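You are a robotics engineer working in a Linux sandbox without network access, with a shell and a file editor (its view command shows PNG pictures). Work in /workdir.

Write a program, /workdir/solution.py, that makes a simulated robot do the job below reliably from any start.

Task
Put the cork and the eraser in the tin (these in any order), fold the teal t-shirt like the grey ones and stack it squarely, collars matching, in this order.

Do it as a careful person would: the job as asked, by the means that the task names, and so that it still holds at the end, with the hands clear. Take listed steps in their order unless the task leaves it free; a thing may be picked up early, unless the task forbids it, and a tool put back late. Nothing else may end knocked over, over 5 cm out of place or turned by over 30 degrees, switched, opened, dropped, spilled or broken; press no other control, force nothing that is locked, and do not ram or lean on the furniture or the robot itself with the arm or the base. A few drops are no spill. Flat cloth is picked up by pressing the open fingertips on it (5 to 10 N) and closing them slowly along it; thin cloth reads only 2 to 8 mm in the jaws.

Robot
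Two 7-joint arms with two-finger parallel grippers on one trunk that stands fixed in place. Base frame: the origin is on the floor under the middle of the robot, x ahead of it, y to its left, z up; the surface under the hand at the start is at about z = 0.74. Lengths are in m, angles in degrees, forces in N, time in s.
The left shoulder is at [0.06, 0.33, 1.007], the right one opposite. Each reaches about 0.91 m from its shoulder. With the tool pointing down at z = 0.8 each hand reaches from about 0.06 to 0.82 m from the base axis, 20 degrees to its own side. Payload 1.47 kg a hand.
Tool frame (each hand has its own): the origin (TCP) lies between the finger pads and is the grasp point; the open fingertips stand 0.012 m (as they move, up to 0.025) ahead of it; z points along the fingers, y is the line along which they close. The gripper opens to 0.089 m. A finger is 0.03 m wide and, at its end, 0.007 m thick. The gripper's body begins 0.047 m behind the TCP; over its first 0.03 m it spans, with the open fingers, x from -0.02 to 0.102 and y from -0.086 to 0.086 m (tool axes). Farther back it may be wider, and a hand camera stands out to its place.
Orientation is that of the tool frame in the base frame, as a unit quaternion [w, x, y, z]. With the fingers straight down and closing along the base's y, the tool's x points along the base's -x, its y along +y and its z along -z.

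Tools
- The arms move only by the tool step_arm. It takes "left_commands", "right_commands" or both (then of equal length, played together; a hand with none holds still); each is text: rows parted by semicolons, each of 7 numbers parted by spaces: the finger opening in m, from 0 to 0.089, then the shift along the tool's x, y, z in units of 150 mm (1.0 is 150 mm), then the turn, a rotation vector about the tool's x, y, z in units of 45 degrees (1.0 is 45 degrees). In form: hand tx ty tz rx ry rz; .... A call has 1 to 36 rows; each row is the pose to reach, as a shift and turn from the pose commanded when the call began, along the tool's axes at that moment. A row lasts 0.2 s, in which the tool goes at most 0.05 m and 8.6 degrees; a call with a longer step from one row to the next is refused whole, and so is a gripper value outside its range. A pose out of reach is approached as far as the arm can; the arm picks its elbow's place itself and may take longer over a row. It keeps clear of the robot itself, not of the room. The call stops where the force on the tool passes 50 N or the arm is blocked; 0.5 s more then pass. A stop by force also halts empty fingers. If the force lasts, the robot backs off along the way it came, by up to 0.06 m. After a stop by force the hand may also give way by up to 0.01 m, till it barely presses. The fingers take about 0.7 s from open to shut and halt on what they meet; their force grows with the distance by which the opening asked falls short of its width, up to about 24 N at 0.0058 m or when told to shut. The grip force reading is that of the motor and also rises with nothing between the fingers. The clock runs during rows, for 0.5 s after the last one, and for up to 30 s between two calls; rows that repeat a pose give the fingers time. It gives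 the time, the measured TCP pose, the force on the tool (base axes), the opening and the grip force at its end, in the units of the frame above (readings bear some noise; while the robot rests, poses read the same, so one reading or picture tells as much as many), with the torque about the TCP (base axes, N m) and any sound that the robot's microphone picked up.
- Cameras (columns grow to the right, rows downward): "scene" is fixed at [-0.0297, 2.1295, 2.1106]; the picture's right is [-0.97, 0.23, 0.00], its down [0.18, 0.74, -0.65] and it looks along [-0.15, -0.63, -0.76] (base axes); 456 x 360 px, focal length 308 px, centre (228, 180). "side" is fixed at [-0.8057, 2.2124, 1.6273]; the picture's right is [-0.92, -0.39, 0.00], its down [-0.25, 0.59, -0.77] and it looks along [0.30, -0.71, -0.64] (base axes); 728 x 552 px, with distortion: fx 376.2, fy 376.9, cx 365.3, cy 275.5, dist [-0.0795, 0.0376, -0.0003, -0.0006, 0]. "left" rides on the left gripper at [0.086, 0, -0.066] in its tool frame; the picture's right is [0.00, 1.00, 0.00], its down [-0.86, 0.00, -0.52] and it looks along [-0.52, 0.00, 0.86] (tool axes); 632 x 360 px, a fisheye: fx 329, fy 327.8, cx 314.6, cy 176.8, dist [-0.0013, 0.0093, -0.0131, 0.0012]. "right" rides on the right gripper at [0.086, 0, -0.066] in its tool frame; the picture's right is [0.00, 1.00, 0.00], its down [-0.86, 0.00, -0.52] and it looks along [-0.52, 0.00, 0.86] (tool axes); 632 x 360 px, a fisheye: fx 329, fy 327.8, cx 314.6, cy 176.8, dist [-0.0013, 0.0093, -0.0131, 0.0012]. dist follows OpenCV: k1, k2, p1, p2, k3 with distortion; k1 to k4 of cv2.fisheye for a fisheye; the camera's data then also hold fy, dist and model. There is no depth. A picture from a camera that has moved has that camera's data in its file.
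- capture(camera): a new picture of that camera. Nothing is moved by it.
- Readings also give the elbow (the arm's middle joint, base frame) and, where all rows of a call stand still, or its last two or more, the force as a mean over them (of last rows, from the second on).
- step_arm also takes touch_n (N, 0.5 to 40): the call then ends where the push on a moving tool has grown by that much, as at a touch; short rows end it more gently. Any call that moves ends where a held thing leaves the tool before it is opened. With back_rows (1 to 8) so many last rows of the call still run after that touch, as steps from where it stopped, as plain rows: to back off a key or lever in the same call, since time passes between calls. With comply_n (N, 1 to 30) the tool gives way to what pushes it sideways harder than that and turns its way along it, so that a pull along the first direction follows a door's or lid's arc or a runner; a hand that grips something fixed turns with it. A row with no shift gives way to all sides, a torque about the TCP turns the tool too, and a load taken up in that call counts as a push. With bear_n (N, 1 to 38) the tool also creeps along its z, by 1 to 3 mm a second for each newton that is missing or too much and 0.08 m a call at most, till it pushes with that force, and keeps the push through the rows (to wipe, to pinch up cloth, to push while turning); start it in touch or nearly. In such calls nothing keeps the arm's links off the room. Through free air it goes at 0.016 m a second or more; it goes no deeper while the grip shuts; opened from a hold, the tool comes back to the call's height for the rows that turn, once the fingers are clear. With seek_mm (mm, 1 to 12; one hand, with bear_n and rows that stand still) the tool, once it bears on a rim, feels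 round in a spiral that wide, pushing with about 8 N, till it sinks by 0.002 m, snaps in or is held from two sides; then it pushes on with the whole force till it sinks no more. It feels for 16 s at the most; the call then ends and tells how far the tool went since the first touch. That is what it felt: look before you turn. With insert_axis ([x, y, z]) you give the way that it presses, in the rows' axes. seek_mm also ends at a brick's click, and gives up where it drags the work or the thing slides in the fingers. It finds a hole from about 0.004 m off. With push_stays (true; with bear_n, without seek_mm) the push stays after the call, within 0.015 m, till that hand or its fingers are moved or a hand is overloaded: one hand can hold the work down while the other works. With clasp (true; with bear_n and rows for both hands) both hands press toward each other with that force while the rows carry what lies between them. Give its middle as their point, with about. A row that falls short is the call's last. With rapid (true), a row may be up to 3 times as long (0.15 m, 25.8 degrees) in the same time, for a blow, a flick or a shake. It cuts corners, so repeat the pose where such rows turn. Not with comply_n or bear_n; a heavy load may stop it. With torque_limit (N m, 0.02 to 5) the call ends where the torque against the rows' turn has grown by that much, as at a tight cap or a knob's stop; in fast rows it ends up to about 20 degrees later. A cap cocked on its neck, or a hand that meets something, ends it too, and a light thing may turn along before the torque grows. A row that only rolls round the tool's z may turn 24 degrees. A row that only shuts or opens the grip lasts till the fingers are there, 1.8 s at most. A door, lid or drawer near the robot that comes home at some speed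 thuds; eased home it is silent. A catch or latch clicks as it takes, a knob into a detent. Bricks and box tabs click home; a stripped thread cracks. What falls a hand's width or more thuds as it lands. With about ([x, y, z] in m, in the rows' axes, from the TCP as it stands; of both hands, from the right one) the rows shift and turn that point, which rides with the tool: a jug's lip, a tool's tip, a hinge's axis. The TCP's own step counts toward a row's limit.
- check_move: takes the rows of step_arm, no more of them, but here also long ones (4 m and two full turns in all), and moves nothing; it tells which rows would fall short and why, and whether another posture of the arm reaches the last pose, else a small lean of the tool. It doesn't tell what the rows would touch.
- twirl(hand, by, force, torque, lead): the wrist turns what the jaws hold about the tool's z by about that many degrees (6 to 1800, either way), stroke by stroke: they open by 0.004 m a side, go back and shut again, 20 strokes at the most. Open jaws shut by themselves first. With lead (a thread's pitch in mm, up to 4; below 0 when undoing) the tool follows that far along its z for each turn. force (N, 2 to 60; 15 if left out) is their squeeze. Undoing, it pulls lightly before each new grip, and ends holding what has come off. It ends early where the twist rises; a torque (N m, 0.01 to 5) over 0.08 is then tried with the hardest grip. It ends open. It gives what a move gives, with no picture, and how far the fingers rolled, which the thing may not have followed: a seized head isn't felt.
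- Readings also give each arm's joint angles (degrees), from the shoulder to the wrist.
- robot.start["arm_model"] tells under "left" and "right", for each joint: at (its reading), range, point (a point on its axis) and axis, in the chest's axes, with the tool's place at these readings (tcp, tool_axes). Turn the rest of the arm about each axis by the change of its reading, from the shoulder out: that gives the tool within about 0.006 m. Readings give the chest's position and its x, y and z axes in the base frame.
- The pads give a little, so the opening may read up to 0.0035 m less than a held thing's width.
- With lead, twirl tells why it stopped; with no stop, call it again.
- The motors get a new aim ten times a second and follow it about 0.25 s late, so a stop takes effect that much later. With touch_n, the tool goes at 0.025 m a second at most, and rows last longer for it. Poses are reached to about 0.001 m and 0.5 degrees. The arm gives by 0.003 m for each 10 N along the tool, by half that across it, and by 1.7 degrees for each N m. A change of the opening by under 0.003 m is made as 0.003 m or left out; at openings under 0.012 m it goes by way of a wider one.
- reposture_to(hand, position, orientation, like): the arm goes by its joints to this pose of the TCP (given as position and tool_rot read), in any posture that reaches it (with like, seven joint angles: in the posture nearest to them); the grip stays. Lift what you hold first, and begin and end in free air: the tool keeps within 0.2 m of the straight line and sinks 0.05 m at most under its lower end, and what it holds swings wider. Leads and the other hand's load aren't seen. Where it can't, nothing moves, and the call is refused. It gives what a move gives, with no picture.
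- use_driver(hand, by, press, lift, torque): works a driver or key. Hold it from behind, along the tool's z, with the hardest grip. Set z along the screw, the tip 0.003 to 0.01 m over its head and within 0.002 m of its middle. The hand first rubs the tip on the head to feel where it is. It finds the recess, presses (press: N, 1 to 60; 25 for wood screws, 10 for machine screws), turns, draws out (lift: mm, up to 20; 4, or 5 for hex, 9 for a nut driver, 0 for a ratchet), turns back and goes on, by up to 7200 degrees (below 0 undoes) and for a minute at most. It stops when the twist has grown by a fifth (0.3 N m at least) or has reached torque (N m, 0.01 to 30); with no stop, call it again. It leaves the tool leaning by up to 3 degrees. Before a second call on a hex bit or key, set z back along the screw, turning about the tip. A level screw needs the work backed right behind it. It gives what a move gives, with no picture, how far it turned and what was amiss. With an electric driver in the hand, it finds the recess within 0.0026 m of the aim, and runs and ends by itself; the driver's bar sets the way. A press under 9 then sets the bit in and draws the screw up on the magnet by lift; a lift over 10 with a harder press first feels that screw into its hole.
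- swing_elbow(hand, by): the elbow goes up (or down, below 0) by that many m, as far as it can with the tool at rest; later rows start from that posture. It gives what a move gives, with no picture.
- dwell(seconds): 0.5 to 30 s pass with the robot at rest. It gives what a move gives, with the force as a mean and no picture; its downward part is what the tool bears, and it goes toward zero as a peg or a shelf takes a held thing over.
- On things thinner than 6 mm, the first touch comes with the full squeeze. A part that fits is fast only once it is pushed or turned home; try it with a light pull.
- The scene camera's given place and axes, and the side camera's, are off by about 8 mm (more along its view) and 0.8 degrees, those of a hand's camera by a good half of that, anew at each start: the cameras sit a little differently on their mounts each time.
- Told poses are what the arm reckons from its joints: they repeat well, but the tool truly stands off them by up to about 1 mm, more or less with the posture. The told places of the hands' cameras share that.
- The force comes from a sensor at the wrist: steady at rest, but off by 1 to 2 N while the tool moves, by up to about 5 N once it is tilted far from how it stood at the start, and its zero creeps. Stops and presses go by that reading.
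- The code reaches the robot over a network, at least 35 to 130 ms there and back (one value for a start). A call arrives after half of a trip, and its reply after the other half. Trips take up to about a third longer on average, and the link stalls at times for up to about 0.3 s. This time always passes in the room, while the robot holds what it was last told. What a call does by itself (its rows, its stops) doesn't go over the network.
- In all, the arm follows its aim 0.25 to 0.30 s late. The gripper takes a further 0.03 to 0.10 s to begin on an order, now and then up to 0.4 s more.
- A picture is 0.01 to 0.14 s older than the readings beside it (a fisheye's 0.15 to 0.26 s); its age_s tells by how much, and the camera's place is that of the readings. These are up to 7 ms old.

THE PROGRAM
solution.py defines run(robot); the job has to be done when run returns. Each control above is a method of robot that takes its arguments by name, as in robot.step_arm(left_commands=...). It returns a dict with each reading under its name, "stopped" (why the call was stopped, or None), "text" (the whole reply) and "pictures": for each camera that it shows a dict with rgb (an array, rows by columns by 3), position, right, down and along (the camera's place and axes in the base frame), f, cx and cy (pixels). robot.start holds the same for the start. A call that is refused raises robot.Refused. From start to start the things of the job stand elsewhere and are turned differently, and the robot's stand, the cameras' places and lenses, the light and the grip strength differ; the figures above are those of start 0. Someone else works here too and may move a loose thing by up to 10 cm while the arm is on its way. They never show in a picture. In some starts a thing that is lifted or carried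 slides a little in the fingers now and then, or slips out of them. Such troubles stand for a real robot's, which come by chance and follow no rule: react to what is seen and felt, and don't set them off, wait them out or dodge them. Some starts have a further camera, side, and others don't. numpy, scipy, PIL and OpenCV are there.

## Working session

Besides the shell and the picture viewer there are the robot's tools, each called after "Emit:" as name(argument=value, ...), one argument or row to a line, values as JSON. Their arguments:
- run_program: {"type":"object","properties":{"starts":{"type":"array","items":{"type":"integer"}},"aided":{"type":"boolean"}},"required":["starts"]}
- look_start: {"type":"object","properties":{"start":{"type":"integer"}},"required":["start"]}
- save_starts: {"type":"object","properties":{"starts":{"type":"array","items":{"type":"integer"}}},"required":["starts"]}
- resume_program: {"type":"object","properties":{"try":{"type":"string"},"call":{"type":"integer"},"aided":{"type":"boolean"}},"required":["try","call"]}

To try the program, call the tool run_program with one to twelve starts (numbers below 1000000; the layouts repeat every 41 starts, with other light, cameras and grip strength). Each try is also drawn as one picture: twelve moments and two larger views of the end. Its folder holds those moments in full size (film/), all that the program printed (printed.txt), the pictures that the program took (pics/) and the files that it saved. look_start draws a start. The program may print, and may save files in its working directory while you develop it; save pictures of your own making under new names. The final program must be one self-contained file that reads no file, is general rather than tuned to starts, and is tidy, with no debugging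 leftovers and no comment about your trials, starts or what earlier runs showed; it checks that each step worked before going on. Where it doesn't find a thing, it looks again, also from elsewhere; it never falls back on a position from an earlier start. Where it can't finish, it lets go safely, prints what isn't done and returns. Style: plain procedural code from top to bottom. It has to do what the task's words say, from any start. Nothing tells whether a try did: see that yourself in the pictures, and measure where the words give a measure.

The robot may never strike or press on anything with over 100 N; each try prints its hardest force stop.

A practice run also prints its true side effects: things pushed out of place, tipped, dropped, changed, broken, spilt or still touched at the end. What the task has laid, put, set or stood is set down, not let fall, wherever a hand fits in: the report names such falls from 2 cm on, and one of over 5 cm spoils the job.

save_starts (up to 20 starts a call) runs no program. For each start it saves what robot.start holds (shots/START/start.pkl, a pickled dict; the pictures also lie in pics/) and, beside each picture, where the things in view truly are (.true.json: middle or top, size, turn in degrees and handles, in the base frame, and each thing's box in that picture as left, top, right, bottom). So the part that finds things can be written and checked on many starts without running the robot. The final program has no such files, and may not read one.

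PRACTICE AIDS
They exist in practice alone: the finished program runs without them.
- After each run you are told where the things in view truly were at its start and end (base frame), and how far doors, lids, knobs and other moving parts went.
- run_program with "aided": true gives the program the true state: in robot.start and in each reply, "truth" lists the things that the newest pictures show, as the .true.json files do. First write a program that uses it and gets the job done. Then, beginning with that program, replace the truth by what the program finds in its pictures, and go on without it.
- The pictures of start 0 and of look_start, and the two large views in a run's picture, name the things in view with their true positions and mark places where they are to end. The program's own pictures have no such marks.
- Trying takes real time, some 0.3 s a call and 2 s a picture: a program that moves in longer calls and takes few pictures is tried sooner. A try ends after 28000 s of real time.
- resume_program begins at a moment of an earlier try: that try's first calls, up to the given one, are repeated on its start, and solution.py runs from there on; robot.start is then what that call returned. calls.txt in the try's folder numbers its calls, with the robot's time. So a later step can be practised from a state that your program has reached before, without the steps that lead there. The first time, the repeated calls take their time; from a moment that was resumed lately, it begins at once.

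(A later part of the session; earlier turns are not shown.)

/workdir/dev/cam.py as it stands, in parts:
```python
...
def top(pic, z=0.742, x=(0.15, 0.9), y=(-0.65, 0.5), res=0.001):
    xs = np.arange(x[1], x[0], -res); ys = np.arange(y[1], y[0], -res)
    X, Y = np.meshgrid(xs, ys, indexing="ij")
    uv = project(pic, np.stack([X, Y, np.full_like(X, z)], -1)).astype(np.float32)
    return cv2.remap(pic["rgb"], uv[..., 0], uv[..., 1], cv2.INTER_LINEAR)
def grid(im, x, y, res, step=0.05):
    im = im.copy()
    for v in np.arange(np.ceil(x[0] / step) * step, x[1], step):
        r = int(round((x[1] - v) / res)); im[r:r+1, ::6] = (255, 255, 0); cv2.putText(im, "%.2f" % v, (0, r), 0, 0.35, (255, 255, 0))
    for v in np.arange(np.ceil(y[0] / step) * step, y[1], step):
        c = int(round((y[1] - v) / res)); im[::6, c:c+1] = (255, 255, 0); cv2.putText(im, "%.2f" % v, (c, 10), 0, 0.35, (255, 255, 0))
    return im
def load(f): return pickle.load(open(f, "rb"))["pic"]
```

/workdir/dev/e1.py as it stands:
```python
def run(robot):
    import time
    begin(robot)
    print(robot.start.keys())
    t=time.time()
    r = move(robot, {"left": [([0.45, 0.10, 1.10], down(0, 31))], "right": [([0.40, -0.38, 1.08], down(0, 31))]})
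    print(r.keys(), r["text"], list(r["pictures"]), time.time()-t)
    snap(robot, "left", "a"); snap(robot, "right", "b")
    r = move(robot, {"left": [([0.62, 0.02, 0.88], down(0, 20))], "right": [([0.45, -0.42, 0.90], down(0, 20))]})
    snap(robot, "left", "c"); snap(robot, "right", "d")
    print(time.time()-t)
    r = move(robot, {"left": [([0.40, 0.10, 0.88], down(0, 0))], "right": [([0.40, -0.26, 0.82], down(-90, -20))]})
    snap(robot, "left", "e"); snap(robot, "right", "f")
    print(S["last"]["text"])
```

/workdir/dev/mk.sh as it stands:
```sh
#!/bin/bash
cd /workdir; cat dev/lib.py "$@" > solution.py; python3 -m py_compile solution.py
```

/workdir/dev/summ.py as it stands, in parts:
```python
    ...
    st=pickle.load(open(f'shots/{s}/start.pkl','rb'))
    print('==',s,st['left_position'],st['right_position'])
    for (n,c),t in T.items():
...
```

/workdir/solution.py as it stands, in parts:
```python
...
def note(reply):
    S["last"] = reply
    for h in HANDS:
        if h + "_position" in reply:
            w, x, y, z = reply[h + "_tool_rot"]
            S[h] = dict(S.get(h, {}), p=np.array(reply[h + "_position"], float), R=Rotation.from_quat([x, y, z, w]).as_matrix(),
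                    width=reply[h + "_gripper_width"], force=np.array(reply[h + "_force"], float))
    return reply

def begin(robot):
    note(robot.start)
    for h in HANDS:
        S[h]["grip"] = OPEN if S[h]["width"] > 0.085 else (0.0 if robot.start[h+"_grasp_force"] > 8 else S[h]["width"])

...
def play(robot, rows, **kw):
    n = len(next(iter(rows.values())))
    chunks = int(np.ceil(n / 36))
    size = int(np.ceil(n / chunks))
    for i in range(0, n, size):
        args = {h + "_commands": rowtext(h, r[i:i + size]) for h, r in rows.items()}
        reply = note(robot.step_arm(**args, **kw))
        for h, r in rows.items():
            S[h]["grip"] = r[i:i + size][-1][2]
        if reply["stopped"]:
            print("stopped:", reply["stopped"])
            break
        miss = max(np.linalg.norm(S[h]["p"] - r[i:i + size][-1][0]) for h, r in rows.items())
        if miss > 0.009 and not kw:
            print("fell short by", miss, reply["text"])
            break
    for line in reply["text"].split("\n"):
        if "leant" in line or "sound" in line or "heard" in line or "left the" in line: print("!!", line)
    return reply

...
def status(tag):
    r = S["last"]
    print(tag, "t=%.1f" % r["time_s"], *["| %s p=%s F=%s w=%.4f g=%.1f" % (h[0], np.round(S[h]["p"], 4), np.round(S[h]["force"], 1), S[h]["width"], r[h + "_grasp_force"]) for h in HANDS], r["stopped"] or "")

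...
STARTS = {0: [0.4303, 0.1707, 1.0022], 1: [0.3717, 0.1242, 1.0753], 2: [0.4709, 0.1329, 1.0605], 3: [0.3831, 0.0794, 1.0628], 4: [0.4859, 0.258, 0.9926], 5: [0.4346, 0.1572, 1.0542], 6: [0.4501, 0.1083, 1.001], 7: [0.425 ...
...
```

View /workdir/dev/m.jpg

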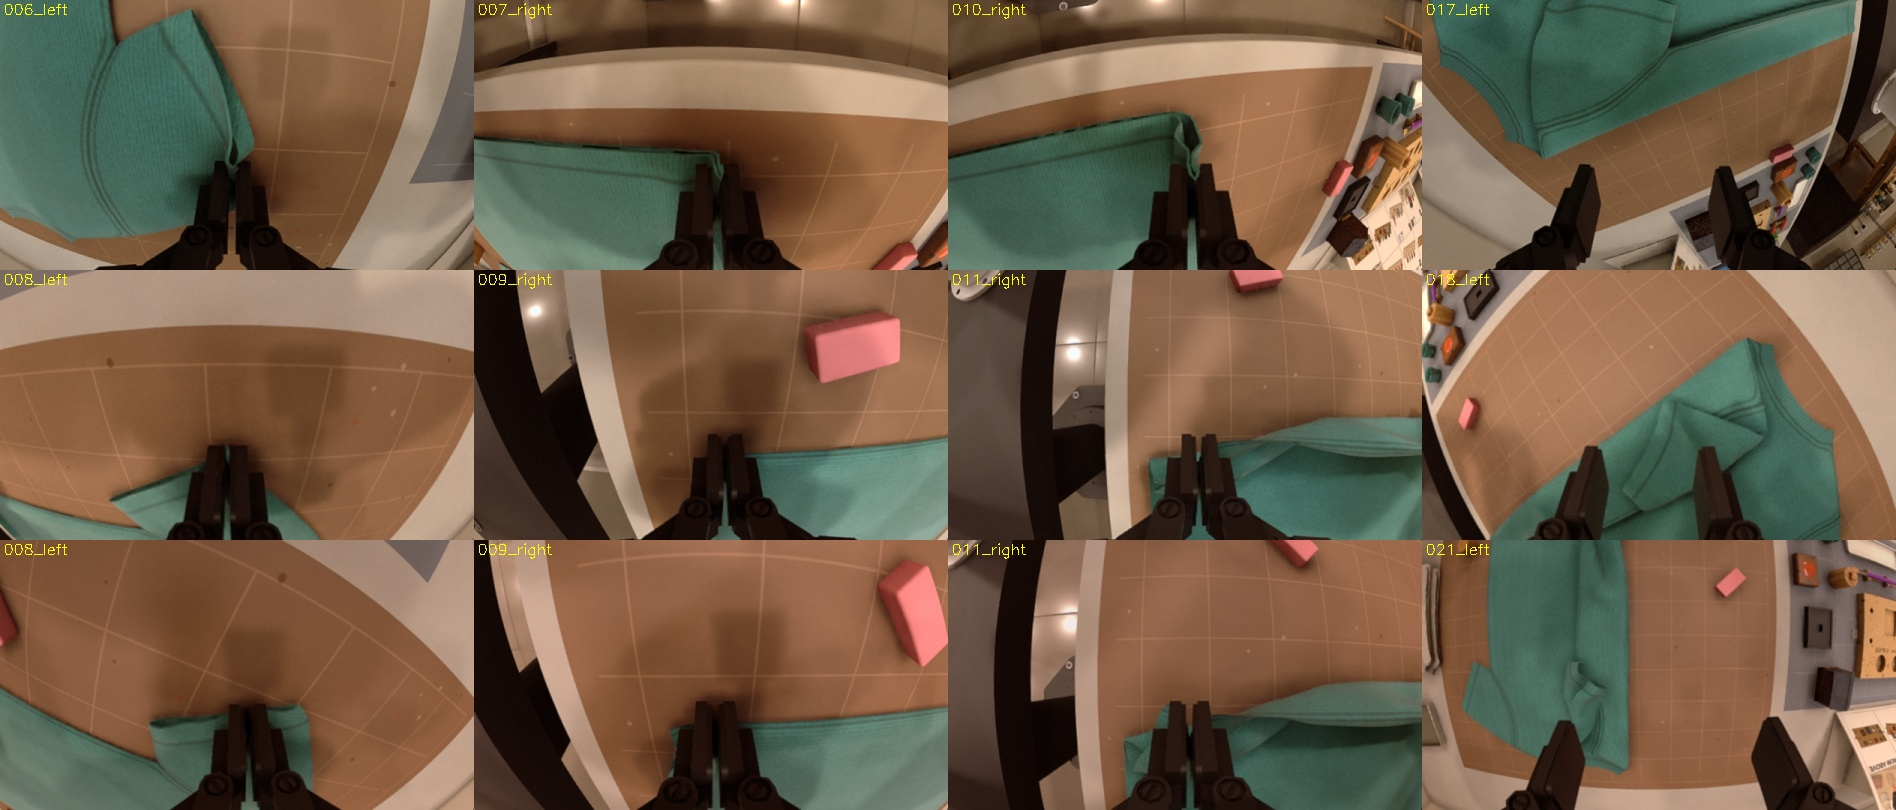

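```bash
cd /workdir/dev; cat > kin.py <<'E'
import numpy as np, pickle
from scipy.spatial.transform import Rotation
st0=pickle.load(open('/workdir/shots/0/start.pkl','rb'))
CH=np.array(st0['chest position'])
def fk(h,q,st=st0):
    m=st['arm_model'][h]
    R=np.eye(3); t=np.zeros(3); pts=[];axs=[]
    for i in range(7):
        a=np.array(m['axis'][i]); a/=np.linalg.norm(a); p=np.array(m['point'][i])
        pts.append(R@p+t+CH); axs.append(R@a)
        Ri=Rotation.from_rotvec(a*np.radians(q[i]-m['at'][i])).as_matrix()
        t=t+R@(p-Ri@p); R=R@Ri
    return R@np.array(m['tcp'])+t+CH, R@np.array(m['tool_axes']).T, np.array(pts), np.array(axs)
def jac(h,q):
    p,R,pts,axs=fk(h,q)
    return p,R,np.vstack([np.cross(axs,p-pts).T,axs.T])
def down(yaw=0.0, pitch=0.0, roll=0.0):
    return (Rotation.from_euler("z", yaw, degrees=True) * Rotation.from_quat([0, 1, 0, 0]) *
            Rotation.from_euler("y", pitch, degrees=True) * Rotation.from_euler("x", roll, degrees=True)).as_matrix()
def track(h,q,p1,R1,n=40,W=np.ones(7)):
    q=np.array(q,float); p0,R0,_,_=fk(h,q); rv=Rotation.from_matrix(R0.T@R1).as_rotvec()
    for f in np.linspace(0,1,n+1)[1:]:
        pt=p0+f*(np.array(p1)-p0); Rt=R0@Rotation.from_rotvec(f*rv).as_matrix()
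        for _ in range(3):
            p,R,J=jac(h,q)
            e=np.r_[pt-p,Rotation.from_matrix(Rt@R.T).as_rotvec()]
            Jw=J*W
            q+=np.degrees(W*(Jw.T@np.linalg.solve(Jw@Jw.T+1e-5*np.eye(6),e)))
    return q
if __name__=='__main__':
    np.set_printoptions(precision=3,suppress=True)
    q=st0['arm_model']['right']['at']
    print(track('right',q,[0.40,-0.38,1.08],down(0,31)),'vs [90.7, -13.1, -88.1, 96.9, -10.7, 114.7, -175.3]')
    print(track('right',[90.8, -15.7, -87.9, 101.6, -13.8, 108.8, -173.7],[0.40,-0.26,0.82],down(-90,-20)),'vs [57.1, -3.1, -36.3, 146.8, -28.5, 46.6, -47.4]')
    q=st0['arm_model']['left']['at']
    print(track('left',q,[0.45,0.10,1.10],down(0,31)),'vs [34.4, 22.7, -16.1, 66.0, 17.8, 121.0, -156.8]')
    q=track('right',st0['arm_model']['right']['at'],[0.5,-0.1,1.0],down(-90))
    q=track('right',q,[0.5,-0.1,1.0],down(-180))
    print(track('right',q,[0.4989,0.1022,0.8156],down(-180,-32)),'vs [38.0, 75.5, -7.3, 22.8, 25.9, 108.0, 36.9]')
    p,R,pts,axs=fk('right',[90.8, -15.7, -87.9, 101.6, -13.8, 108.8, -173.7]); print(p,pts,axs)
E
python3 kin.py; grep -A22 "^stopped: stopped" ../runs/008_start2/printed.txt | head -5; ls ../runs/008_start2/film
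```

```text
[  51.478    0.755  -57.814   97.306   -2.944  113.097 -186.914] vs [90.7, -13.1, -88.1, 96.9, -10.7, 114.7, -175.3]
[ 58.921  -3.18  -38.131 146.669 -28.709  47.062 -47.219] vs [57.1, -3.1, -36.3, 146.8, -28.5, 46.6, -47.4]
[  34.4     22.774  -16.191   65.862   17.876  121.138 -156.884] vs [34.4, 22.7, -16.1, 66.0, 17.8, 121.0, -156.8]
[ 39.817  73.725 -13.758  26.494  31.28  107.165  34.889] vs [38.0, 75.5, -7.3, 22.8, 25.9, 108.0, 36.9]
[ 0.409 -0.387  1.048] [[ 0.06  -0.33   1.007]
 [ 0.06  -0.33   1.007]
 [ 0.061 -0.409  1.289]
 [ 0.114 -0.407  1.289]
 [ 0.464 -0.391  1.3  ]
 [ 0.464 -0.391  1.3  ]
 [ 0.483 -0.385  1.178]] [[ 0.     0.     1.   ]
 [-1.    -0.014  0.   ]
 [ 0.004 -0.271  0.963]
 [-0.05   0.961  0.27 ]
 [ 0.978  0.103 -0.184]
 [-0.098  0.995  0.037]
 [-0.492 -0.016 -0.871]]
stopped: stopped in row 12 (right hand): the arm was blocked (forearm on something outside); the commanded pose is now the measured one
!! the right forearm leant on something, up to 18 N
00_0s.png
01_0s.png
02_6s.png
03_6s.png
04_6s.png
05_15s.png
06_15s.png
07_22s.png
08_22s.png
09_22s.png
10_22s.png
11_22s.png
```

```bash
cd /workdir; cat > dev/lib.py <<'E'
import numpy as np
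import cv2
from scipy.spatial.transform import Rotation

HANDS = ("left", "right")
OPEN = 0.089
S = {"wall": -0.5, "table": 0.7405}
LOG = open("log.txt", "w", buffering=1)
def log(*a): print(*a, file=LOG)
np.set_printoptions(precision=4, suppress=True, linewidth=200)

def note(reply):
    S["last"] = reply
    for h in HANDS:
        if h + "_position" in reply:
            w, x, y, z = reply[h + "_tool_rot"]
            S[h] = dict(S.get(h, {}), p=np.array(reply[h + "_position"], float), R=Rotation.from_quat([x, y, z, w]).as_matrix(),
                    width=reply[h + "_gripper_width"], force=np.array(reply[h + "_force"], float), q=np.array(reply[h + "_joint angles"], float))
    for line in reply["text"].split("\n"):
        if any(k in line for k in ("leant", "sound", "heard", "out of reach", "keeps clear", "short by")): log("!!", line)
    return reply

def begin(robot):
    note(robot.start)
    S["model"] = robot.start.get("arm_model") or MODEL
    for h in HANDS:
        S[h]["grip"] = OPEN if S[h]["width"] > 0.085 else (0.0 if robot.start[h+"_grasp_force"] > 4 else S[h]["width"])

def rot(axis, deg):
    return Rotation.from_euler(axis, deg, degrees=True).as_matrix()

def down(yaw=0.0, pitch=0.0, roll=0.0):
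    return rot("z", yaw) @ np.diag([-1.0, 1.0, -1.0]) @ rot("y", pitch) @ rot("x", roll)

def tip_ahead(g):
    return float(np.interp(g, [0, 0.02, 0.04, 0.06, 0.089], [0.0245, 0.025, 0.0238, 0.021, 0.012]))

def tcp(tip, R, g=0.0):
    return np.asarray(tip, float) - R[:, 2] * tip_ahead(g)

def tipof(h):
    return S[h]["p"] + S[h]["R"][:, 2] * tip_ahead(S[h]["width"])

# ---- kinematics
CHEST = np.array([0.0, 0.0, 1.007])
def forward(h, q):
    m = S["model"][h]
    n = len(q)
    R, t, points, axes = np.tile(np.eye(3), (n, 1, 1)), np.tile(CHEST, (n, 1)), [], []
    for i in range(7):
        a, p = np.array(m["axis"][i]), np.array(m["point"][i])
        a = a / np.linalg.norm(a)
        points.append(R @ p + t); axes.append(R @ a)
        K = np.cross(np.eye(3), a)
        th = np.radians(q[:, i] - m["at"][i])[:, None, None]
        Rn = R @ (np.eye(3) + np.sin(th) * K + (1 - np.cos(th)) * (K @ K))
        t = points[-1] - Rn @ p
        R = Rn
    return R @ np.array(m["tcp"]) + t, R @ np.array(m["tool_axes"]).T, np.stack(points, 1), np.stack(axes, 1)

def solve(h, q, p, R, steps):
    for i in range(steps + 1):
        pos, axes3, points, axes = forward(h, q)
        e = np.hstack([p - pos, Rotation.from_matrix(R @ axes3.transpose(0, 2, 1)).as_rotvec()])
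        if i == steps:
            return q, np.linalg.norm(e[:, :3], axis=1) + 0.1 * np.linalg.norm(e[:, 3:], axis=1)
        J = np.concatenate([np.cross(axes, pos[:, None] - points), axes], 2)
        dq = np.degrees(J @ np.linalg.solve(J.transpose(0, 2, 1) @ J + 2e-4 * np.eye(6), e[..., None]))[..., 0]
        q = q + dq / np.maximum(1, np.abs(dq).max(1, keepdims=True) / 25)

def balls(h, q):
    pos, R, P, A = forward(h, q)
    out = A[:, 3] * (1 if h == "left" else -1)
    fore = P[:, 4] - P[:, 3]
    bulge = P[:, 3] + 0.10 * out
    waist = P[:, 4] + 0.18 * A[:, 4] * np.sign(-(A[:, 4] * fore).sum(1, keepdims=True))
    side = A[:, 5] * (1 if h == "left" else -1)
    items = [(P[:, 0], 0.06), ((P[:, 0] + P[:, 2]) / 2, 0.055), (P[:, 2], 0.05), (P[:, 3], 0.05), (bulge, 0.052),
             (0.6 * bulge + 0.4 * waist + 0.025 * out, 0.052), (waist, 0.05), ((waist + P[:, 4]) / 2, 0.05), (P[:, 4], 0.05),
             (P[:, 4] + 0.05 * side, 0.045), (P[:, 4] - 0.03 * side, 0.045), (P[:, 6] - 0.1 * R[:, :, 2], 0.05), (P[:, 6], 0.045),
             (pos - 0.08 * R[:, :, 2] + 0.04 * R[:, :, 1], 0.035), (pos - 0.08 * R[:, :, 2] - 0.04 * R[:, :, 1], 0.035),
             (pos + R @ np.array([0.086, 0, -0.066]), 0.02)]
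    return np.stack([c for c, r in items], 1), np.array([r for c, r in items])

def margins(h, q):
    c, r = balls(h, q)
    lim = np.array(S["model"][h]["range"])
    return (c[:, :, 1] - r).min(1) - S["wall"], np.minimum(q - lim[:, 0], lim[:, 1] - q).min(1)

def postures(h, p, R):
    sh = np.array(S["model"][h]["point"][0])
    az = np.degrees(np.arctan2(p[1] - sh[1], p[0] - sh[0])) * (1 if h == "right" else -1)
    q = np.array([[az + d, 25, -d, 100, 0, 70, j] for d in np.arange(-45, 111, 15.0) for j in (-110, 10, 130)])
    q, err = solve(h, q, p, R, 30)
    q = (q + 180) % 360 - 180
    q[:, 3] %= 360
    q = q[(err < 0.001)]
    keep = []
    for c in q:
        if all(np.abs(c - k).max() > 5 for k in keep): keep.append(c)
    return np.array(keep).reshape(-1, 7)

def follow(h, q, rows):
    """Joint paths that the rows give from the postures q, and the worst miss."""
    track, miss = [], np.zeros(len(q))
    for p, R, g in rows:
        q, err = solve(h, q, p, R, 3)
        track.append(q); miss = np.maximum(miss, err)
    return np.stack(track, 1), miss

def rate(h, track, miss):
    n, k = track.shape[:2]
    wall, lim = (m.reshape(n, k).min(1) for m in margins(h, track.reshape(-1, 7)))
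    elbow = forward(h, track.reshape(-1, 7))[2][:, 3, 2].reshape(n, k).min(1)
    return wall, lim, miss, elbow

def choose(h, rows):
    q = postures(h, rows[0][0], rows[0][1])
    if not len(q):
        return None, None, -1e3
    track, miss = follow(h, q, rows)
    wall, lim, miss, elbow = rate(h, track, miss)
    f = np.linspace(0, 1, 10)[1:, None]
    way = np.array([margins(h, S[h]["q"] + f * (c - S[h]["q"]))[0].min() for c in q])
    score = (40 * np.minimum(wall - 0.045, 0) + 40 * np.minimum(way - 0.02, 0) + np.minimum(lim - 8, 0) / 8 - 400 * np.maximum(miss - 0.001, 0)
             + 1.0 * elbow - 0.1 * np.abs(q[:, 4]) / 90 - 0.03 * np.abs(q - S[h]["q"]).max(1) / 90)
    i = score.argmax()
    log("choose", h, "wall %.3f way %.3f lim %.0f miss %.4f" % (wall[i], way[i], lim[i], miss[i]), np.round(q[i]), np.round(track[i, -1]))
    return q[i], track[i], score[i] - elbow[i]

def go_to(robot, h, rows):
    """Go to the first row's pose in the posture that suits all rows."""
    q, track, score = choose(h, rows)
    p, R, g = rows[0]
    x, y, z, w = Rotation.from_matrix(R).as_quat()
    r = note(robot.reposture_to(hand=h, position=[float(v) for v in p], orientation=[float(v) for v in (w, x, y, z)], like=[float(v) for v in q]))
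    log("repostured", h, S[h]["q"], "dev %.1f" % np.abs(S[h]["q"] - q).max(), r["stopped"] or "")
    return track

def rowtext(h, poses):
    p0, R0 = S[h]["p"], S[h]["R"]
    out = []
    for p, R, g in poses:
        t = R0.T @ (p - p0) / 0.15
        r = Rotation.from_matrix(R0.T @ R).as_rotvec(degrees=True) / 45
        out.append(" ".join("%.5f" % v for v in (g, *t, *r)))
    return "; ".join(out)

def play(robot, rows, **kw):
    n = len(next(iter(rows.values())))
    size = int(np.ceil(n / np.ceil(n / 36)))
    if "right" in rows:
        track, miss = follow("right", S["right"]["q"][None], rows["right"])
        wall, lim, miss, _ = rate("right", track, miss)
        if wall[0] < 0.02 or lim[0] < 2: log("WARN right wall %.3f lim %.0f" % (wall[0], lim[0]))
    for i in range(0, n, size):
        args = {h + "_commands": rowtext(h, r[i:i + size]) for h, r in rows.items()}
        reply = note(robot.step_arm(**args, **kw))
        for h, r in rows.items():
            S[h]["grip"] = r[i:i + size][-1][2]
        if reply["stopped"]:
            log("stopped:", reply["stopped"][:110])
            return False
        miss = max(np.linalg.norm(S[h]["p"] - r[i:i + size][-1][0]) for h, r in rows.items())
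        if miss > 0.009 and not kw:
            log("fell short by", miss)
            return False
    return True

def path(ways, step=0.04, turn=7.0, hold=0, start=None):
    n = len(next(iter(ways.values())))
    cur = start or {h: (S[h]["p"], S[h]["R"], S[h]["grip"]) for h in ways}
    rows = {h: [] for h in ways}
    for i in range(n):
        nxt = {}
        k = 1
        for h in ways:
            w = tuple(ways[h][i]) + (None,) * (3 - len(ways[h][i]))
            p, R, g = (c if v is None else v for v, c in zip(w, cur[h]))
            p = np.array(p, float)
            nxt[h] = (p, R, g)
            ang = np.degrees(Rotation.from_matrix(cur[h][1].T @ R).magnitude())
            k = max(k, int(np.ceil(np.linalg.norm(p - cur[h][0]) / step)), int(np.ceil(ang / turn)))
        for h in ways:
            (p0, R0, g0), (p1, R1, g1) = cur[h], nxt[h]
            rv = Rotation.from_matrix(R0.T @ R1).as_rotvec()
            for j in range(1, k + 1):
                f = j / k
                rows[h].append((p0 + f * (p1 - p0), R0 @ Rotation.from_rotvec(f * rv).as_matrix(), g0 + f * (g1 - g0)))
        cur = nxt
    for h in ways:
        rows[h] += [rows[h][-1]] * hold
    return rows

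def move(robot, ways, step=0.04, turn=7.0, hold=0, **kw):
    return play(robot, path(ways, step, turn, hold), **kw)

def through(h, poses):
    first = (np.array(poses[0][0], float), poses[0][1], 0.0)
    return [first] + (path({h: [p[:2] for p in poses[1:]]}, 0.05, 10, start={h: first})[h] if len(poses) > 1 else [])

def status(tag):
    r = S["last"]
    log(tag, "t=%.1f" % r["time_s"], *["| %s p=%s F=%s w=%.4f g=%.1f" % (h[0], np.round(S[h]["p"], 4), np.round(S[h]["force"], 1), S[h]["width"], r[h + "_grasp_force"]) for h in HANDS])

def snap(robot, cam, name=None):
    r = robot.capture(camera=cam)
    pic = r["pictures"][cam]
    S["truth"] = r.get("truth")
    if name:
        import pickle
        pickle.dump(dict(pic=pic, p=S.get(cam, {}).get("p"), R=S.get(cam, {}).get("R"), truth=r.get("truth")), open(name + ".pkl", "wb"))
    return pic

def truth(name, t=None):
    t = t or S["truth"]
    t = t["things"] if isinstance(t, dict) else t
    return [x for x in t if x["name"].startswith(name)]

def which(robot, table):
    p = robot.start["left_position"]
    return min(table, key=lambda k: np.linalg.norm(np.array(STARTS[k]) - p))
E
python3 - <<'E'
import pickle
d={s:pickle.load(open(f'/workdir/shots/{s}/start.pkl','rb'))['left_position'] for s in list(range(44))+[82]}
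m=pickle.load(open(f'/workdir/shots/0/start.pkl','rb'))['arm_model']
open('/workdir/dev/lib.py','a').write('\nSTARTS = %r\nMODEL = %r\n'%(d,m))
E
cat > dev/t_kin.py <<'E'
exec(open('/workdir/dev/lib.py').read())
import time,sys
LOG=sys.stdout
S['model']=MODEL; S['wall']=-0.555
print(margins('right',np.array([[90.8, -15.7, -87.9, 101.6, -13.8, 108.8, -173.7],MODEL['right']['at'],[-31.8, 42.6, 75.2, 154.4, 12.3, -13.8, -74.0]])))
import pickle
for s in range(44):
    st=pickle.load(open(f'/workdir/shots/{s}/start.pkl','rb'))
    import json
    cy=[t for t in json.load(open(f'/workdir/shots/{s}/pics/000_right.true.json'))['things'] if t['name'].startswith('teal')][0]['centre'][1]
    S['wall']=cy-0.575
    print(s,np.round(margins('right',np.array([st['right_joint angles']]))[0],3),end='; ')
print()
S['wall']=-0.505
for h in HANDS: S[h]={'q':np.array(MODEL[h]['at'])}
t=time.time()
for yaw in (0,-90,-180,-270):
    choose('right',through('right',[([0.5,-0.38,1.0],down(yaw)),([0.28,-0.38,0.82],down(yaw))]))
print(time.time()-t)
E
cd dev; python3 t_kin.py
```

```text
(array([0.0002, 0.0145, 0.0473]), array([ 1.3 , 26.42, 26.6 ]))
0 [0.014]; 1 [-0.006]; 2 [0.001]; 3 [0.008]; 4 [-0.006]; 5 [-0.005]; 6 [-0.005]; 7 [-0.006]; 8 [0.048]; 9 [-0.003]; 10 [-0.004]; 11 [-0.004]; 12 [-0.001]; 13 [0.002]; 14 [-0.003]; 15 [-0.006]; 16 [0.165]; 17 [-0.005]; 18 [0.007]; 19 [0.016]; 20 [0.016]; 21 [-0.001]; 22 [-0.001]; 23 [-0.001]; 24 [-0.005]; 25 [0.004]; 26 [0.016]; 27 [0.157]; 28 [0.022]; 29 [0.006]; 30 [-0.008]; 31 [-0.004]; 32 [0.033]; 33 [0.033]; 34 [-0.008]; 35 [0.016]; 36 [-0.003]; 37 [-0.008]; 38 [-0.005]; 39 [-0.003]; 40 [0.008]; 41 [-0.004]; 42 [0.038]; 43 [0.026]; 
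choose right wall 0.050 way -0.013 lim 11 miss 0.0000 [  77.   51. -109.  115.   47.   88.  136.] [ 113.   69. -114.  170.   63.   73.  122.]
choose right wall 0.075 way -0.015 lim 10 miss 0.0000 [  79.   47. -108.  115.   44.   86. -132.] [ 115.   66. -116.  171.   61.   70. -146.]
choose right wall 0.050 way -0.018 lim 10 miss 0.0000 [  83.   39. -107.  116.   37.   80.  -36.] [ 119.   59. -120.  171.   56.   63.  -52.]
choose right wall 0.019 way -0.021 lim 9 miss 0.0000 [  88.   30. -108.  117.   30.   75.   59.] [ 124.   53. -125.  172.   50.   58.   42.]
0.1703050136566162
```

```bash
cd /workdir; python3 - <<'E'
s=open('dev/lib.py').read()
s=s.replace("40 * np.minimum(way - 0.02, 0)","40 * np.minimum(way - min(0.02, margins(h, S[h]['q'][None])[0][0]), 0)")
open('dev/lib.py','w').write(s)
E
cat > dev/f2.py <<'E'

UP = np.array([0, 0, 1.0])
def P3(xy, z): return np.array([xy[0], xy[1], S["table"] + z])

def leaned(h, tip, R, axis=None, reach=0.625):
    """R, tipped (about axis) just so far that the arm reaches the tip."""
    sh = CHEST + S["model"][h]["point"][0]
    out = (tip - sh) * [1, 1, 0]; out /= np.linalg.norm(out)
    best = np.cross(out, UP)
    axis = best if axis is None else np.array(axis, float) * np.sign(np.dot(axis, best))
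    for a in range(0, 70):
        Q = Rotation.from_rotvec(axis * a, degrees=True).as_matrix() @ R
        z = Q[:, 2]; j7 = tip - z * 0.272
        d = sh - j7; along = d @ z
        if np.hypot(np.linalg.norm(d - along * z) - 0.076, along) < reach:
            break
    return Q

def carry(robot, h, c, height, yaw, goal, floor, gyaw):
    grab = max(0.004, height - 0.02)
    t0, t1 = P3(c, grab), P3(goal, grab + floor)
    R0, R1 = down(yaw), down(gyaw)
    R1 = leaned(h, t1 + 0.03 * UP, R1, R1[:, 1])
    R0 = R0 @ down(gyaw).T @ R1
    go_to(robot, h, through(h, [(tcp(t0 + 0.15 * UP, R0), R0), (tcp(t0, R0), R0), (tcp(t1 + 0.05 * UP, R1), R1)]))
    move(robot, {h: [(tcp(t0 + 0.06 * UP, R0, 0.06), R0, 0.06), (tcp(t0, R0, 0.025),)]}, step=0.03)
    move(robot, {h: [(None, None, 0.0)]}); status("grasp")
    move(robot, {h: [(tcp(t0 + 0.05 * UP, R0),), (tcp(t1 + 0.05 * UP, R1), R1), (tcp(t1 + 0.008 * UP, R1),)]})
    move(robot, {h: [(tcp(t1 - 0.008 * UP, R1),)]}, step=0.004, touch_n=2); status("set")
    move(robot, {h: [(None, None, S[h]["width"] + 0.016)]})
    move(robot, {h: [(S[h]["p"] + 0.03 * UP,), (S[h]["p"] + 0.15 * UP,)]})

def pinch(robot, spec, force=6.0, rows=8, z=0.006):
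    """spec: hand -> (tip xy, R, opening, shift of the centre while closing)"""
    move(robot, {h: [(tcp(P3(c, 0.05 + z), R, g), R, g), (tcp(P3(c, z), R, g),)] for h, (c, R, g, d) in spec.items()}, hold=1)
    play(robot, {h: [(S[h]["p"], S[h]["R"], spec[h][2])] * 6 for h in spec}, bear_n=force)
    status("pressed")
    out = {}
    for h, (c, R, g, d) in spec.items():
        p0 = S[h]["p"]; d = np.array([*d, 0.0])
        out[h] = [(p0 + d * f, S[h]["R"], g * (1 - f)) for f in list(np.linspace(0, 1, rows + 1)[1:]) + [1, 1]]
    play(robot, out, bear_n=force)
    status("pinched")

def arc(h, t0, t1, R0, R1, n, hmul=0.8):
    half = np.linalg.norm((t1 - t0)[:2]) / 2
    rv = Rotation.from_matrix(R1 @ R0.T).as_rotvec()
    rows = []
    for f in np.linspace(0, 1, n + 1)[1:]:
        u = (1 - np.cos(np.pi * f)) / 2
        hgt = half * hmul * (0.5 * (1 - abs(2 * u - 1)) + 0.5 * np.sin(np.pi * f))
        R = Rotation.from_rotvec(rv * max(0, (f - 0.3) / 0.7)).as_matrix() @ R0
        rows.append((tcp(t0 + u * (t1 - t0) + hgt * UP, R), R, 0.0))
    return rows

def park(robot, h):
    s = 1 if h == "left" else -1
    go_to(robot, h, through(h, [([0.35, S["cy"] + s * 0.25, 1.0], down(0))]))

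def look(robot, h, xy, name, z=0.42):
    R = down(0, 20)
    cam = np.array([0.086, 0, -0.066]); ray = R @ np.array([-0.62, 0, 0.78])
    p = P3(xy, 0) - ray * z / -ray[2] - R @ cam
    go_to(robot, h, through(h, [(p, R)]))
    move(robot, {h: [(None, None, OPEN)]})
    snap(robot, h, name)
    for t in truth("teal") if S["truth"] else []: log(name, t.get("own_corners"), t.get("neck"), t.get("lies_open"), t.get("top_z"), t.get("corners"))

def fold_side(robot, s, hem, cuff, fl, roll=20):
    far, near = ("left", "right") if s > 0 else ("right", "left")
    g = 0.034; R = rot("x", -4 * s) @ down(0)
    spec = {near: (hem + [0.02, s * (0.004 - g / 2)], R, g, (0, -s * g / 2)), far: (cuff + [-0.014, s * (0.001 - g / 2)], R, g, (0, -s * g / 2))}
    plan = {}
    for h, (c, R, g, d) in spec.items():
        t0 = P3(c + d, 0.003); t1 = P3([t0[0], 2 * fl - t0[1] + s * 0.008], 0.014)
        R1 = leaned(h, t1 - [0, s * 0.035, 0], rot("x", s * (roll if h == near else 0)) @ down(0), [0, 1, 0])
        plan[h] = (t0, t1, R1)
    for h in (far, near):
        c, R, g, d = spec[h]; t0, t1, R1 = plan[h]
        go_to(robot, h, through(h, [(tcp(P3(c, 0.12), R), R), (tcp(t0, R), R)]) + arc(h, t0, t1, R, R1, 10))
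    pinch(robot, spec)
    play(robot, {h: arc(h, tipof(h), plan[h][1], S[h]["R"], plan[h][2], 22) for h in spec}); status("over")
    move(robot, {h: [(None, None, 0.024)] for h in HANDS}, hold=1)
    move(robot, {h: [(S[h]["p"] + [0, -s * 0.035, 0.004],), (S[h]["p"] + [0, -s * 0.035, 0.12],)] for h in HANDS}, step=0.015)

def setup(robot):
    begin(robot)
    S["truth"] = T = robot.start["truth"]
    sh = truth("teal")[0]
    oc = np.array(sh["own_corners"])[:, :2]
    S["cy"] = oc[:2, 1].mean(); S["wall"] = S["cy"] - 0.575
    return oc

def tidy(robot, oc):
    cork, eraser, tin = truth("cork")[0], truth("eraser")[0], [t for t in truth("tin") if "top" in t][0]
    tc = np.array(tin["top"][:2]); ta = np.radians(tin["yaw"]); u = np.array([np.cos(ta), np.sin(ta)])
    carry(robot, "right", cork["centre"], 0.035, 0, tc + 0.03 * u, 0.004, 0)
    ey = (eraser["yaw"] + 90) % 180 - 90
    move(robot, {"left": [([0.3, 0.42, 1.05],)]})
    carry(robot, "right", eraser["centre"], 0.016, ey, tc - 0.035 * u, 0.004, 0)
E
cat > dev/r2.py <<'E'
def run(robot):
    oc = setup(robot)
    tidy(robot, oc)
    fold_side(robot, 1, oc[1], oc[2], S["cy"] + 0.092)
    park(robot, "right"); look(robot, "left", [0.5, S["cy"]], "a"); park(robot, "left")
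    fold_side(robot, -1, oc[0] + [0, 0.003], oc[3] + [0, 0.002], S["cy"] - 0.092)
    park(robot, "left"); look(robot, "right", [0.5, S["cy"]], "b")
E
cat > dev/tv.py <<'E'
import sys; sys.path.insert(0,'/workdir/dev')
from cam import *
# usage: tv.py x0 x1 y0 y1 z res files...
x0,x1,y0,y1,z,res=map(float,sys.argv[1:7])
ims=[grid(top(load(f),z,(x0,x1),(y0,y1),res),(x0,x1),(y0,y1),res) for f in sys.argv[7:]]
cols=max(1,int(1900//ims[0].shape[1]))
cols=min(cols,len(ims))
while len(ims)%cols: ims.append(ims[0]*0)
im=np.vstack([np.hstack(ims[i:i+cols]) for i in range(0,len(ims),cols)])[:,:,::-1]
cv2.imwrite('/workdir/dev/z.jpg',cv2.convertScaleAbs(im,alpha=1.35))
E
dev/mk.sh dev/f2.py dev/r2.py
```

```text
(no output)
```

Emit:
run_program(
  starts=[0],
  aided=true,
)

```text
start 0: the program ran to its end; ended at 92 s after 40 calls; force stops 0; side effects: none; picture: runs/009_start0/film.png
truly, at the start (base frame, m): cork middle [0.401, -0.205, 0.757], turned -32.0 degrees; tin top [0.754, -0.316, 0.744], turned -68.0 degrees; eraser middle [0.349, 0.251, 0.748], turned 150.0 degrees; teal t-shirt middle [0.521, 0.02, 0.742], its own corners (two of the hem, then the upper outer ends) [[0.29, -0.146, 0.742], [0.289, 0.187, 0.742], [0.636, 0.273, 0.743], [0.636, -0.232, 0.743]], the middle of its top edge [0.724, 0.02, 0.742], 100% lying open; palette middle [0.393, 0.383, 0.749], turned -90.0 degrees; thimble cup middle [0.32, 0.381, 0.753], turned -90.0 degrees; model cradle middle [0.486, 0.41, 0.747], turned -90.0 degrees; folded grey t-shirt middle [0.426, -0.428, 0.771], turned -88.0 degrees; wooden painting handle middle [0.398, 0.453, 0.768], turned -90.0 degrees; folded grey t-shirt middle [0.436, -0.424, 0.75], turned -91.0 degrees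; coal store middle [0.582, 0.44, 0.774], turned -90.0 degrees; thimble cup middle [0.32, 0.443, 0.753], turned -90.0 degrees
truly, at the end (base frame, m): cork middle [0.766, -0.345, 0.761], turned -33.0 degrees; tin top [0.755, -0.316, 0.744], turned -68.0 degrees; eraser middle [0.74, -0.284, 0.752], turned 180.0 degrees; teal t-shirt middle [0.518, 0.019, 0.746], its own corners (two of the hem, then the upper outer ends) [[0.286, -0.022, 0.758], [0.291, 0.066, 0.754], [0.626, -0.02, 0.756], [0.626, 0.064, 0.757]], the middle of its top edge [0.72, 0.018, 0.742], 55% lying open; thimble cup middle [0.32, 0.381, 0.753], turned -90.0 degrees; palette middle [0.393, 0.383, 0.749], turned -90.0 degrees; wooden painting handle middle [0.398, 0.453, 0.768], turned -90.0 degrees; thimble cup middle [0.32, 0.443, 0.753], turned -90.0 degrees; model cradle middle [0.486, 0.41, 0.747], turned -90.0 degrees; coal store middle [0.582, 0.44, 0.774], turned -90.0 degrees; purple brush middle [0.374, 0.566, 0.756], turned 1.0 degrees; drip tray middle [0.315, 0.579, 0.746], turned -90.0 degrees
```

```bash
cd /workdir; cut -c1-170 runs/009_start0/log.txt; python3 dev/tv.py 0.25 0.78 -0.28 0.25 0.748 0.0007 runs/009_start0/{a,b}.pkl
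```

```text
choose right wall 0.136 way 0.034 lim 0 miss 0.0000 [ 138.   37. -123.  142.   34.   64.  172.] [ 19.  64. -45.  53.  41.  74. 164.]
repostured right [ 133.4   41.5 -120.6  141.1   38.3   66.3  168.6] dev 4.1 
grasp t=10.2 | l p=[0.4303 0.1707 1.0021] F=[-0.2 -0.3 -0.1] w=0.0889 g=0.0 | r p=[ 0.3999 -0.2041  0.78  ] F=[0.1 0.2 0.5] w=0.0274 g=23.8
stopped: stopped in row 5 (right hand): the force on the tool changed by as much as was asked; the commanded pose now l
set t=15.2 | l p=[0.4303 0.1707 1.0021] F=[-0.1 -0.2 -0.1] w=0.0889 g=0.1 | r p=[ 0.7647 -0.345   0.7837] F=[0.1 0.  0.9] w=0.0274 g=23.9
choose right wall 0.050 way 0.144 lim 10 miss 0.0000 [ 44.  42.  31.  70. -21.  74. -76.] [ -12.   56.   28.   62.  -25.   68. -165.]
repostured right [ 44.   42.1  30.8  70.  -20.8  73.2 -76. ] dev 0.4 
grasp t=28.8 | l p=[0.2997 0.4202 1.0499] F=[ 0.1 -0.1 -0.1] w=0.0889 g=0.0 | r p=[0.349 0.251 0.769] F=[0.  0.1 0.2] w=0.0212 g=23.9
stopped: stopped in row 4 (right hand): the force on the tool changed by as much as was asked; the commanded pose now l
set t=34.9 | l p=[0.2997 0.4202 1.0499] F=[-0.2 -0.3 -0.1] w=0.0889 g=0.1 | r p=[ 0.7402 -0.2837  0.7743] F=[0.1 0.  0.6] w=0.0212 g=23.9
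choose left wall 0.473 way 0.744 lim 8 miss 0.0000 [ -20.   26.   30.  101.  -10.   56. -167.] [  14.   52.   25.   76.  -23.   57. -137.]
repostured left [ -20.4   25.8   30.6  100.8  -10.9   56.6 -166.4] dev 0.6 
choose right wall 0.164 way 0.099 lim 15 miss 0.0000 [  67.   25.   -3.   97.   -0.   62. -116.] [  43.   15.   16.  141.   39.   10. -160.]
repostured right [  64.6   25.1   -0.4   96.6   -1.7   62.1 -115. ] dev 2.9 
pressed t=47.5 | l p=[0.6229 0.2578 0.7682] F=[-1.6  1.   6.2] w=0.0338 g=0.5 | r p=[0.3086 0.1773 0.7657] F=[-1.8 -1.7  7.2] w=0.0349 g=1.0
pinched t=50.7 | l p=[0.6232 0.2405 0.7673] F=[-0.2  0.7  5.3] w=0.0029 g=23.7 | r p=[0.3094 0.161  0.7667] F=[0.1 1.4 5.2] w=0.0029 g=23.0
over t=55.8 | l p=[ 0.6209 -0.0075  0.7765] F=[-0.6  0.1  0.9] w=0.0029 g=24.0 | r p=[0.3077 0.0654 0.7743] F=[ 0.1 -0.1  0.7] w=0.0029 g=24.1
choose right wall 0.069 way 0.069 lim 9 miss 0.0000 [   7.  -34.   10.  142.    6.   72. -166.] [   7.  -34.   10.  142.    6.   72. -166.]
repostured right [   9.9  -34.     7.3  141.9    4.6   71.8 -165.5] dev 2.5 
choose left wall 0.500 way 0.444 lim 36 miss 0.0000 [   6.   15.   34.   83.    4.  100. -139.] [   6.   15.   34.   83.    4.  100. -139.]
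repostured left [   6.    14.9   34.4   83.5    4.6   99.  -139.2] dev 0.6 
a [[0.287, -0.142, 0.742], [0.291, 0.068, 0.754], [0.628, -0.035, 0.755], [0.633, -0.231, 0.742]] [0.722, 0.021, 0.742] 0.79 0.758 [[0.287, -0.142, 0.742], [0.633, -0.231
choose left wall 0.750 way 0.523 lim 10 miss 0.0000 [  19.  -36.   -6.  143.   -4.   73. -165.] [  19.  -36.   -6.  143.   -4.   73. -165.]
repostured left [  18.9  -36.4   -5.9  143.4   -3.6   72.7 -165. ] dev 0.3 
choose right wall 0.067 way 0.067 lim 10 miss 0.0000 [ -10.   26.   24.  100.   -7.   56. -165.] [  22.   56.   20.   67.  -19.   60. -137.]
repostured right [ -10.8   25.5   24.4  100.    -7.6   55.8 -164.4] dev 0.6 
choose left wall 0.342 way 0.342 lim 13 miss 0.0000 [  50.   18.   13.  107.   -7.   59. -113.] [  23.   12.   32.  147.   37.    9. -162.]
repostured left [  50.3   18.3   13.4  107.4   -7.3   58.6 -112.9] dev 0.4 
pressed t=75.3 | l p=[ 0.31   -0.1331  0.7658] F=[-1.9  0.1  5.9] w=0.0338 g=0.3 | r p=[ 0.6226 -0.2148  0.7679] F=[-1.5 -0.8  6.2] w=0.0338 g=0.2
pinched t=78.0 | l p=[ 0.3103 -0.1165  0.7666] F=[-0.4 -1.8  5.9] w=0.0043 g=14.3 | r p=[ 0.6232 -0.1989  0.7672] F=[-0.5 -1.8  6.1] w=0.0032 g=10.7
over t=83.0 | l p=[ 0.3094 -0.0274  0.7746] F=[ 1.1 -4.   2.9] w=0.0040 g=23.5 | r p=[0.6194 0.0468 0.777 ] F=[ 0.1 -1.1  2.1] w=0.0032 g=9.9
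choose left wall 0.750 way 0.534 lim 10 miss 0.0000 [  19.  -36.   -6.  143.   -4.   73. -165.] [  19.  -36.   -6.  143.   -4.   73. -165.]
repostured left [  18.6  -36.5   -5.8  143.6   -3.4   72.7 -164.9] dev 0.4 
choose right wall 0.164 way 0.164 lim 41 miss 0.0000 [  14.   21.   32.   75.    3.  101. -134.] [  14.   21.   32.   75.    3.  101. -134.]
repostured right [  12.5   20.9   33.7   76.2    2.9  100.  -133.9] dev 1.5 
b [[0.286, -0.022, 0.758], [0.291, 0.066, 0.754], [0.626, -0.02, 0.756], [0.626, 0.064, 0.757]] [0.72, 0.018, 0.742] 0.55 0.767 [[0.289, 0.117, 0.745], [0.287, -0.07, 0.7
```

View /workdir/dev/z.jpg

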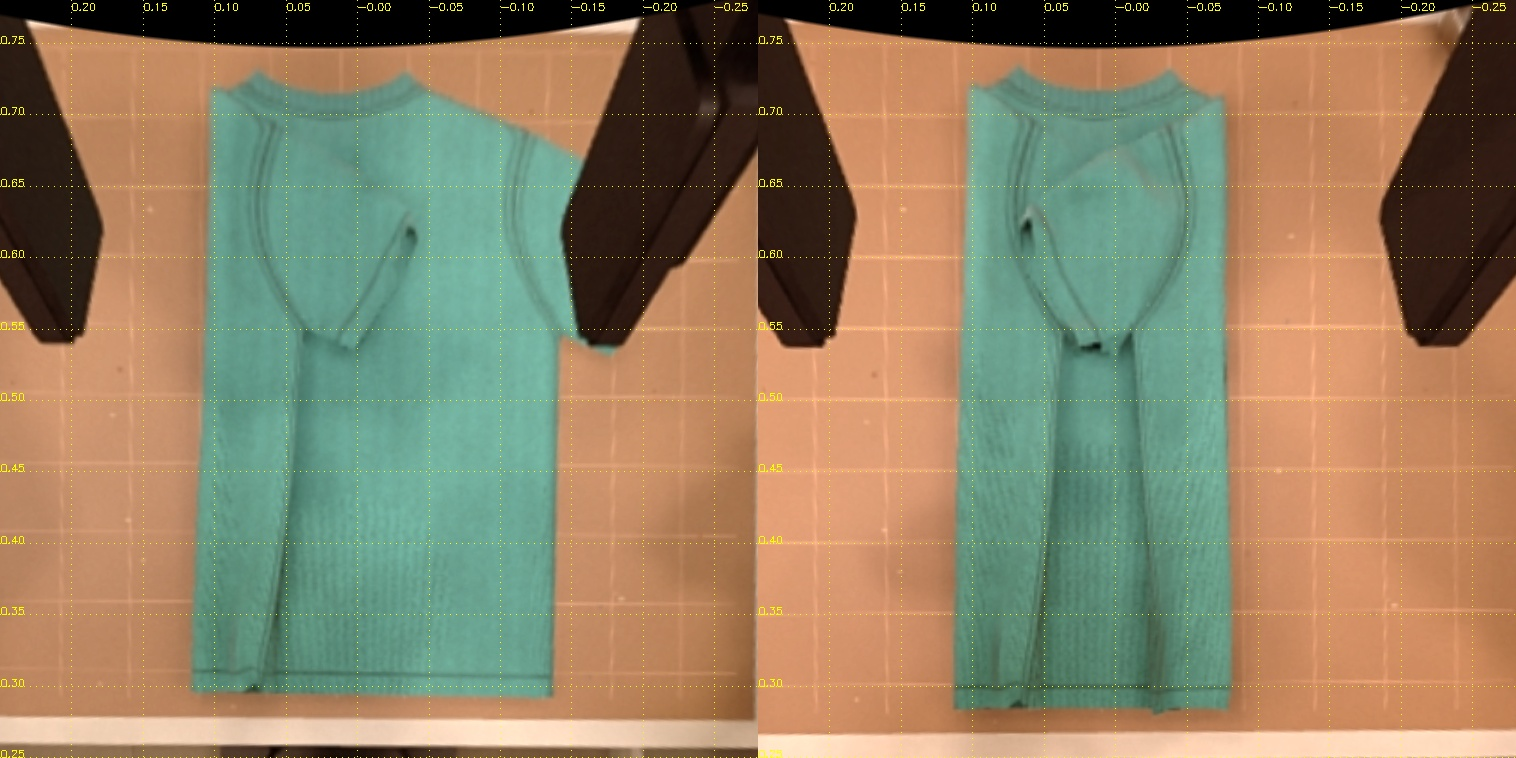

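```bash
cd /workdir; cat >> dev/f2.py <<'E'

def fold_hem(robot, hx, cy, endx, w=0.065):
    g = 0.036
    spec = {}
    plan = {}
    for h, s in (("left", 1), ("right", -1)):
        R = rot("y", -4) @ down(-90 * s)
        spec[h] = (np.array([hx - 0.004 + g / 2, cy + s * w]), R, g, (g / 2, 0))
        t0 = P3(spec[h][0] + spec[h][3], 0.005); t1 = P3([endx - (g - 0.004), t0[1]], 0.028)
        plan[h] = (t0, t1, leaned(h, t1 + [0.035, 0, 0], down(-90 * s), [0, 1, 0]))
    for h in HANDS:
        c, R, g, d = spec[h]; t0, t1, R1 = plan[h]
        go_to(robot, h, through(h, [(tcp(P3(c, 0.12), R), R), (tcp(t0, R), R)]) + arc(h, t0, t1, R, R1, 10))
    pinch(robot, spec, z=0.014)
    snap(robot, "left"); snap(robot, "right")
    play(robot, {h: arc(h, tipof(h), plan[h][1], S[h]["R"], plan[h][2], 30) for h in spec}); status("over")
    move(robot, {h: [(None, None, 0.026)] for h in HANDS}, hold=1)
    move(robot, {h: [(S[h]["p"] + [0.035, 0, 0.004],), (S[h]["p"] + [0.035, 0, 0.12],)] for h in HANDS}, step=0.015)

def aim(robot, h, eye, target, name=None, up=(0, 0, 1)):
    """camera at eye looking at target, fingers below the view"""
    a = np.array(target, float) - eye; a /= np.linalg.norm(a)
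    best = None
    for sgn in (1, -1):
        r = np.cross(a, up) * sgn; r /= np.linalg.norm(r); d = np.cross(a, r)
        R = np.stack([r, d, a], 1) @ np.array([[0, 1, 0], [-0.856, 0, -0.517], [-0.517, 0, 0.856]])
        rows = through(h, [(eye - R @ [0.086, 0, -0.066], R)])
        if rows[0][0][2] < 0.80: continue
        sc = choose(h, rows)[2] + (0.01 if sgn == 1 else 0)
        if best is None or sc > best[0]: best = (sc, rows)
    go_to(robot, h, best[1])
    move(robot, {h: [(None, None, OPEN)]})
    return snap(robot, h, name)
E
cat > dev/r3.py <<'E'
def run(robot):
    begin(robot); S["cy"] = cy = 0.02; S["wall"] = cy - 0.575
    aim(robot, "right", np.array([0.15, -0.05, 0.90]), [0.32, 0.02, 0.75], "hemview")
    park(robot, "right")
    fold_hem(robot, 0.287, 0.02, 0.71)
    park(robot, "left"); look(robot, "right", [0.55, S["cy"]], "b")
    park(robot, "right")
    aim(robot, "left", np.array([0.55, 0.33, 0.88]), [0.6, 0.1, 0.75], "side")
E
dev/mk.sh dev/f2.py dev/r3.py; tail -1 runs/009_start0/calls.txt
```

```text
40 92.1 s capture
```

```bash
cd /workdir; python3 - <<'E'
s=open('dev/r3.py').read()
s=s.replace('''    aim(robot, "right", np.array([0.15, -0.05, 0.90]), [0.32, 0.02, 0.75], "hemview")
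''','''    go_to(robot, "right", through("right", [([0.29, 0.02, 0.82], down(0, 5))])); snap(robot, "right")
''')
open('dev/r3.py','w').write(s)
E
dev/mk.sh dev/f2.py dev/r3.py
```

```text
(no output)
```

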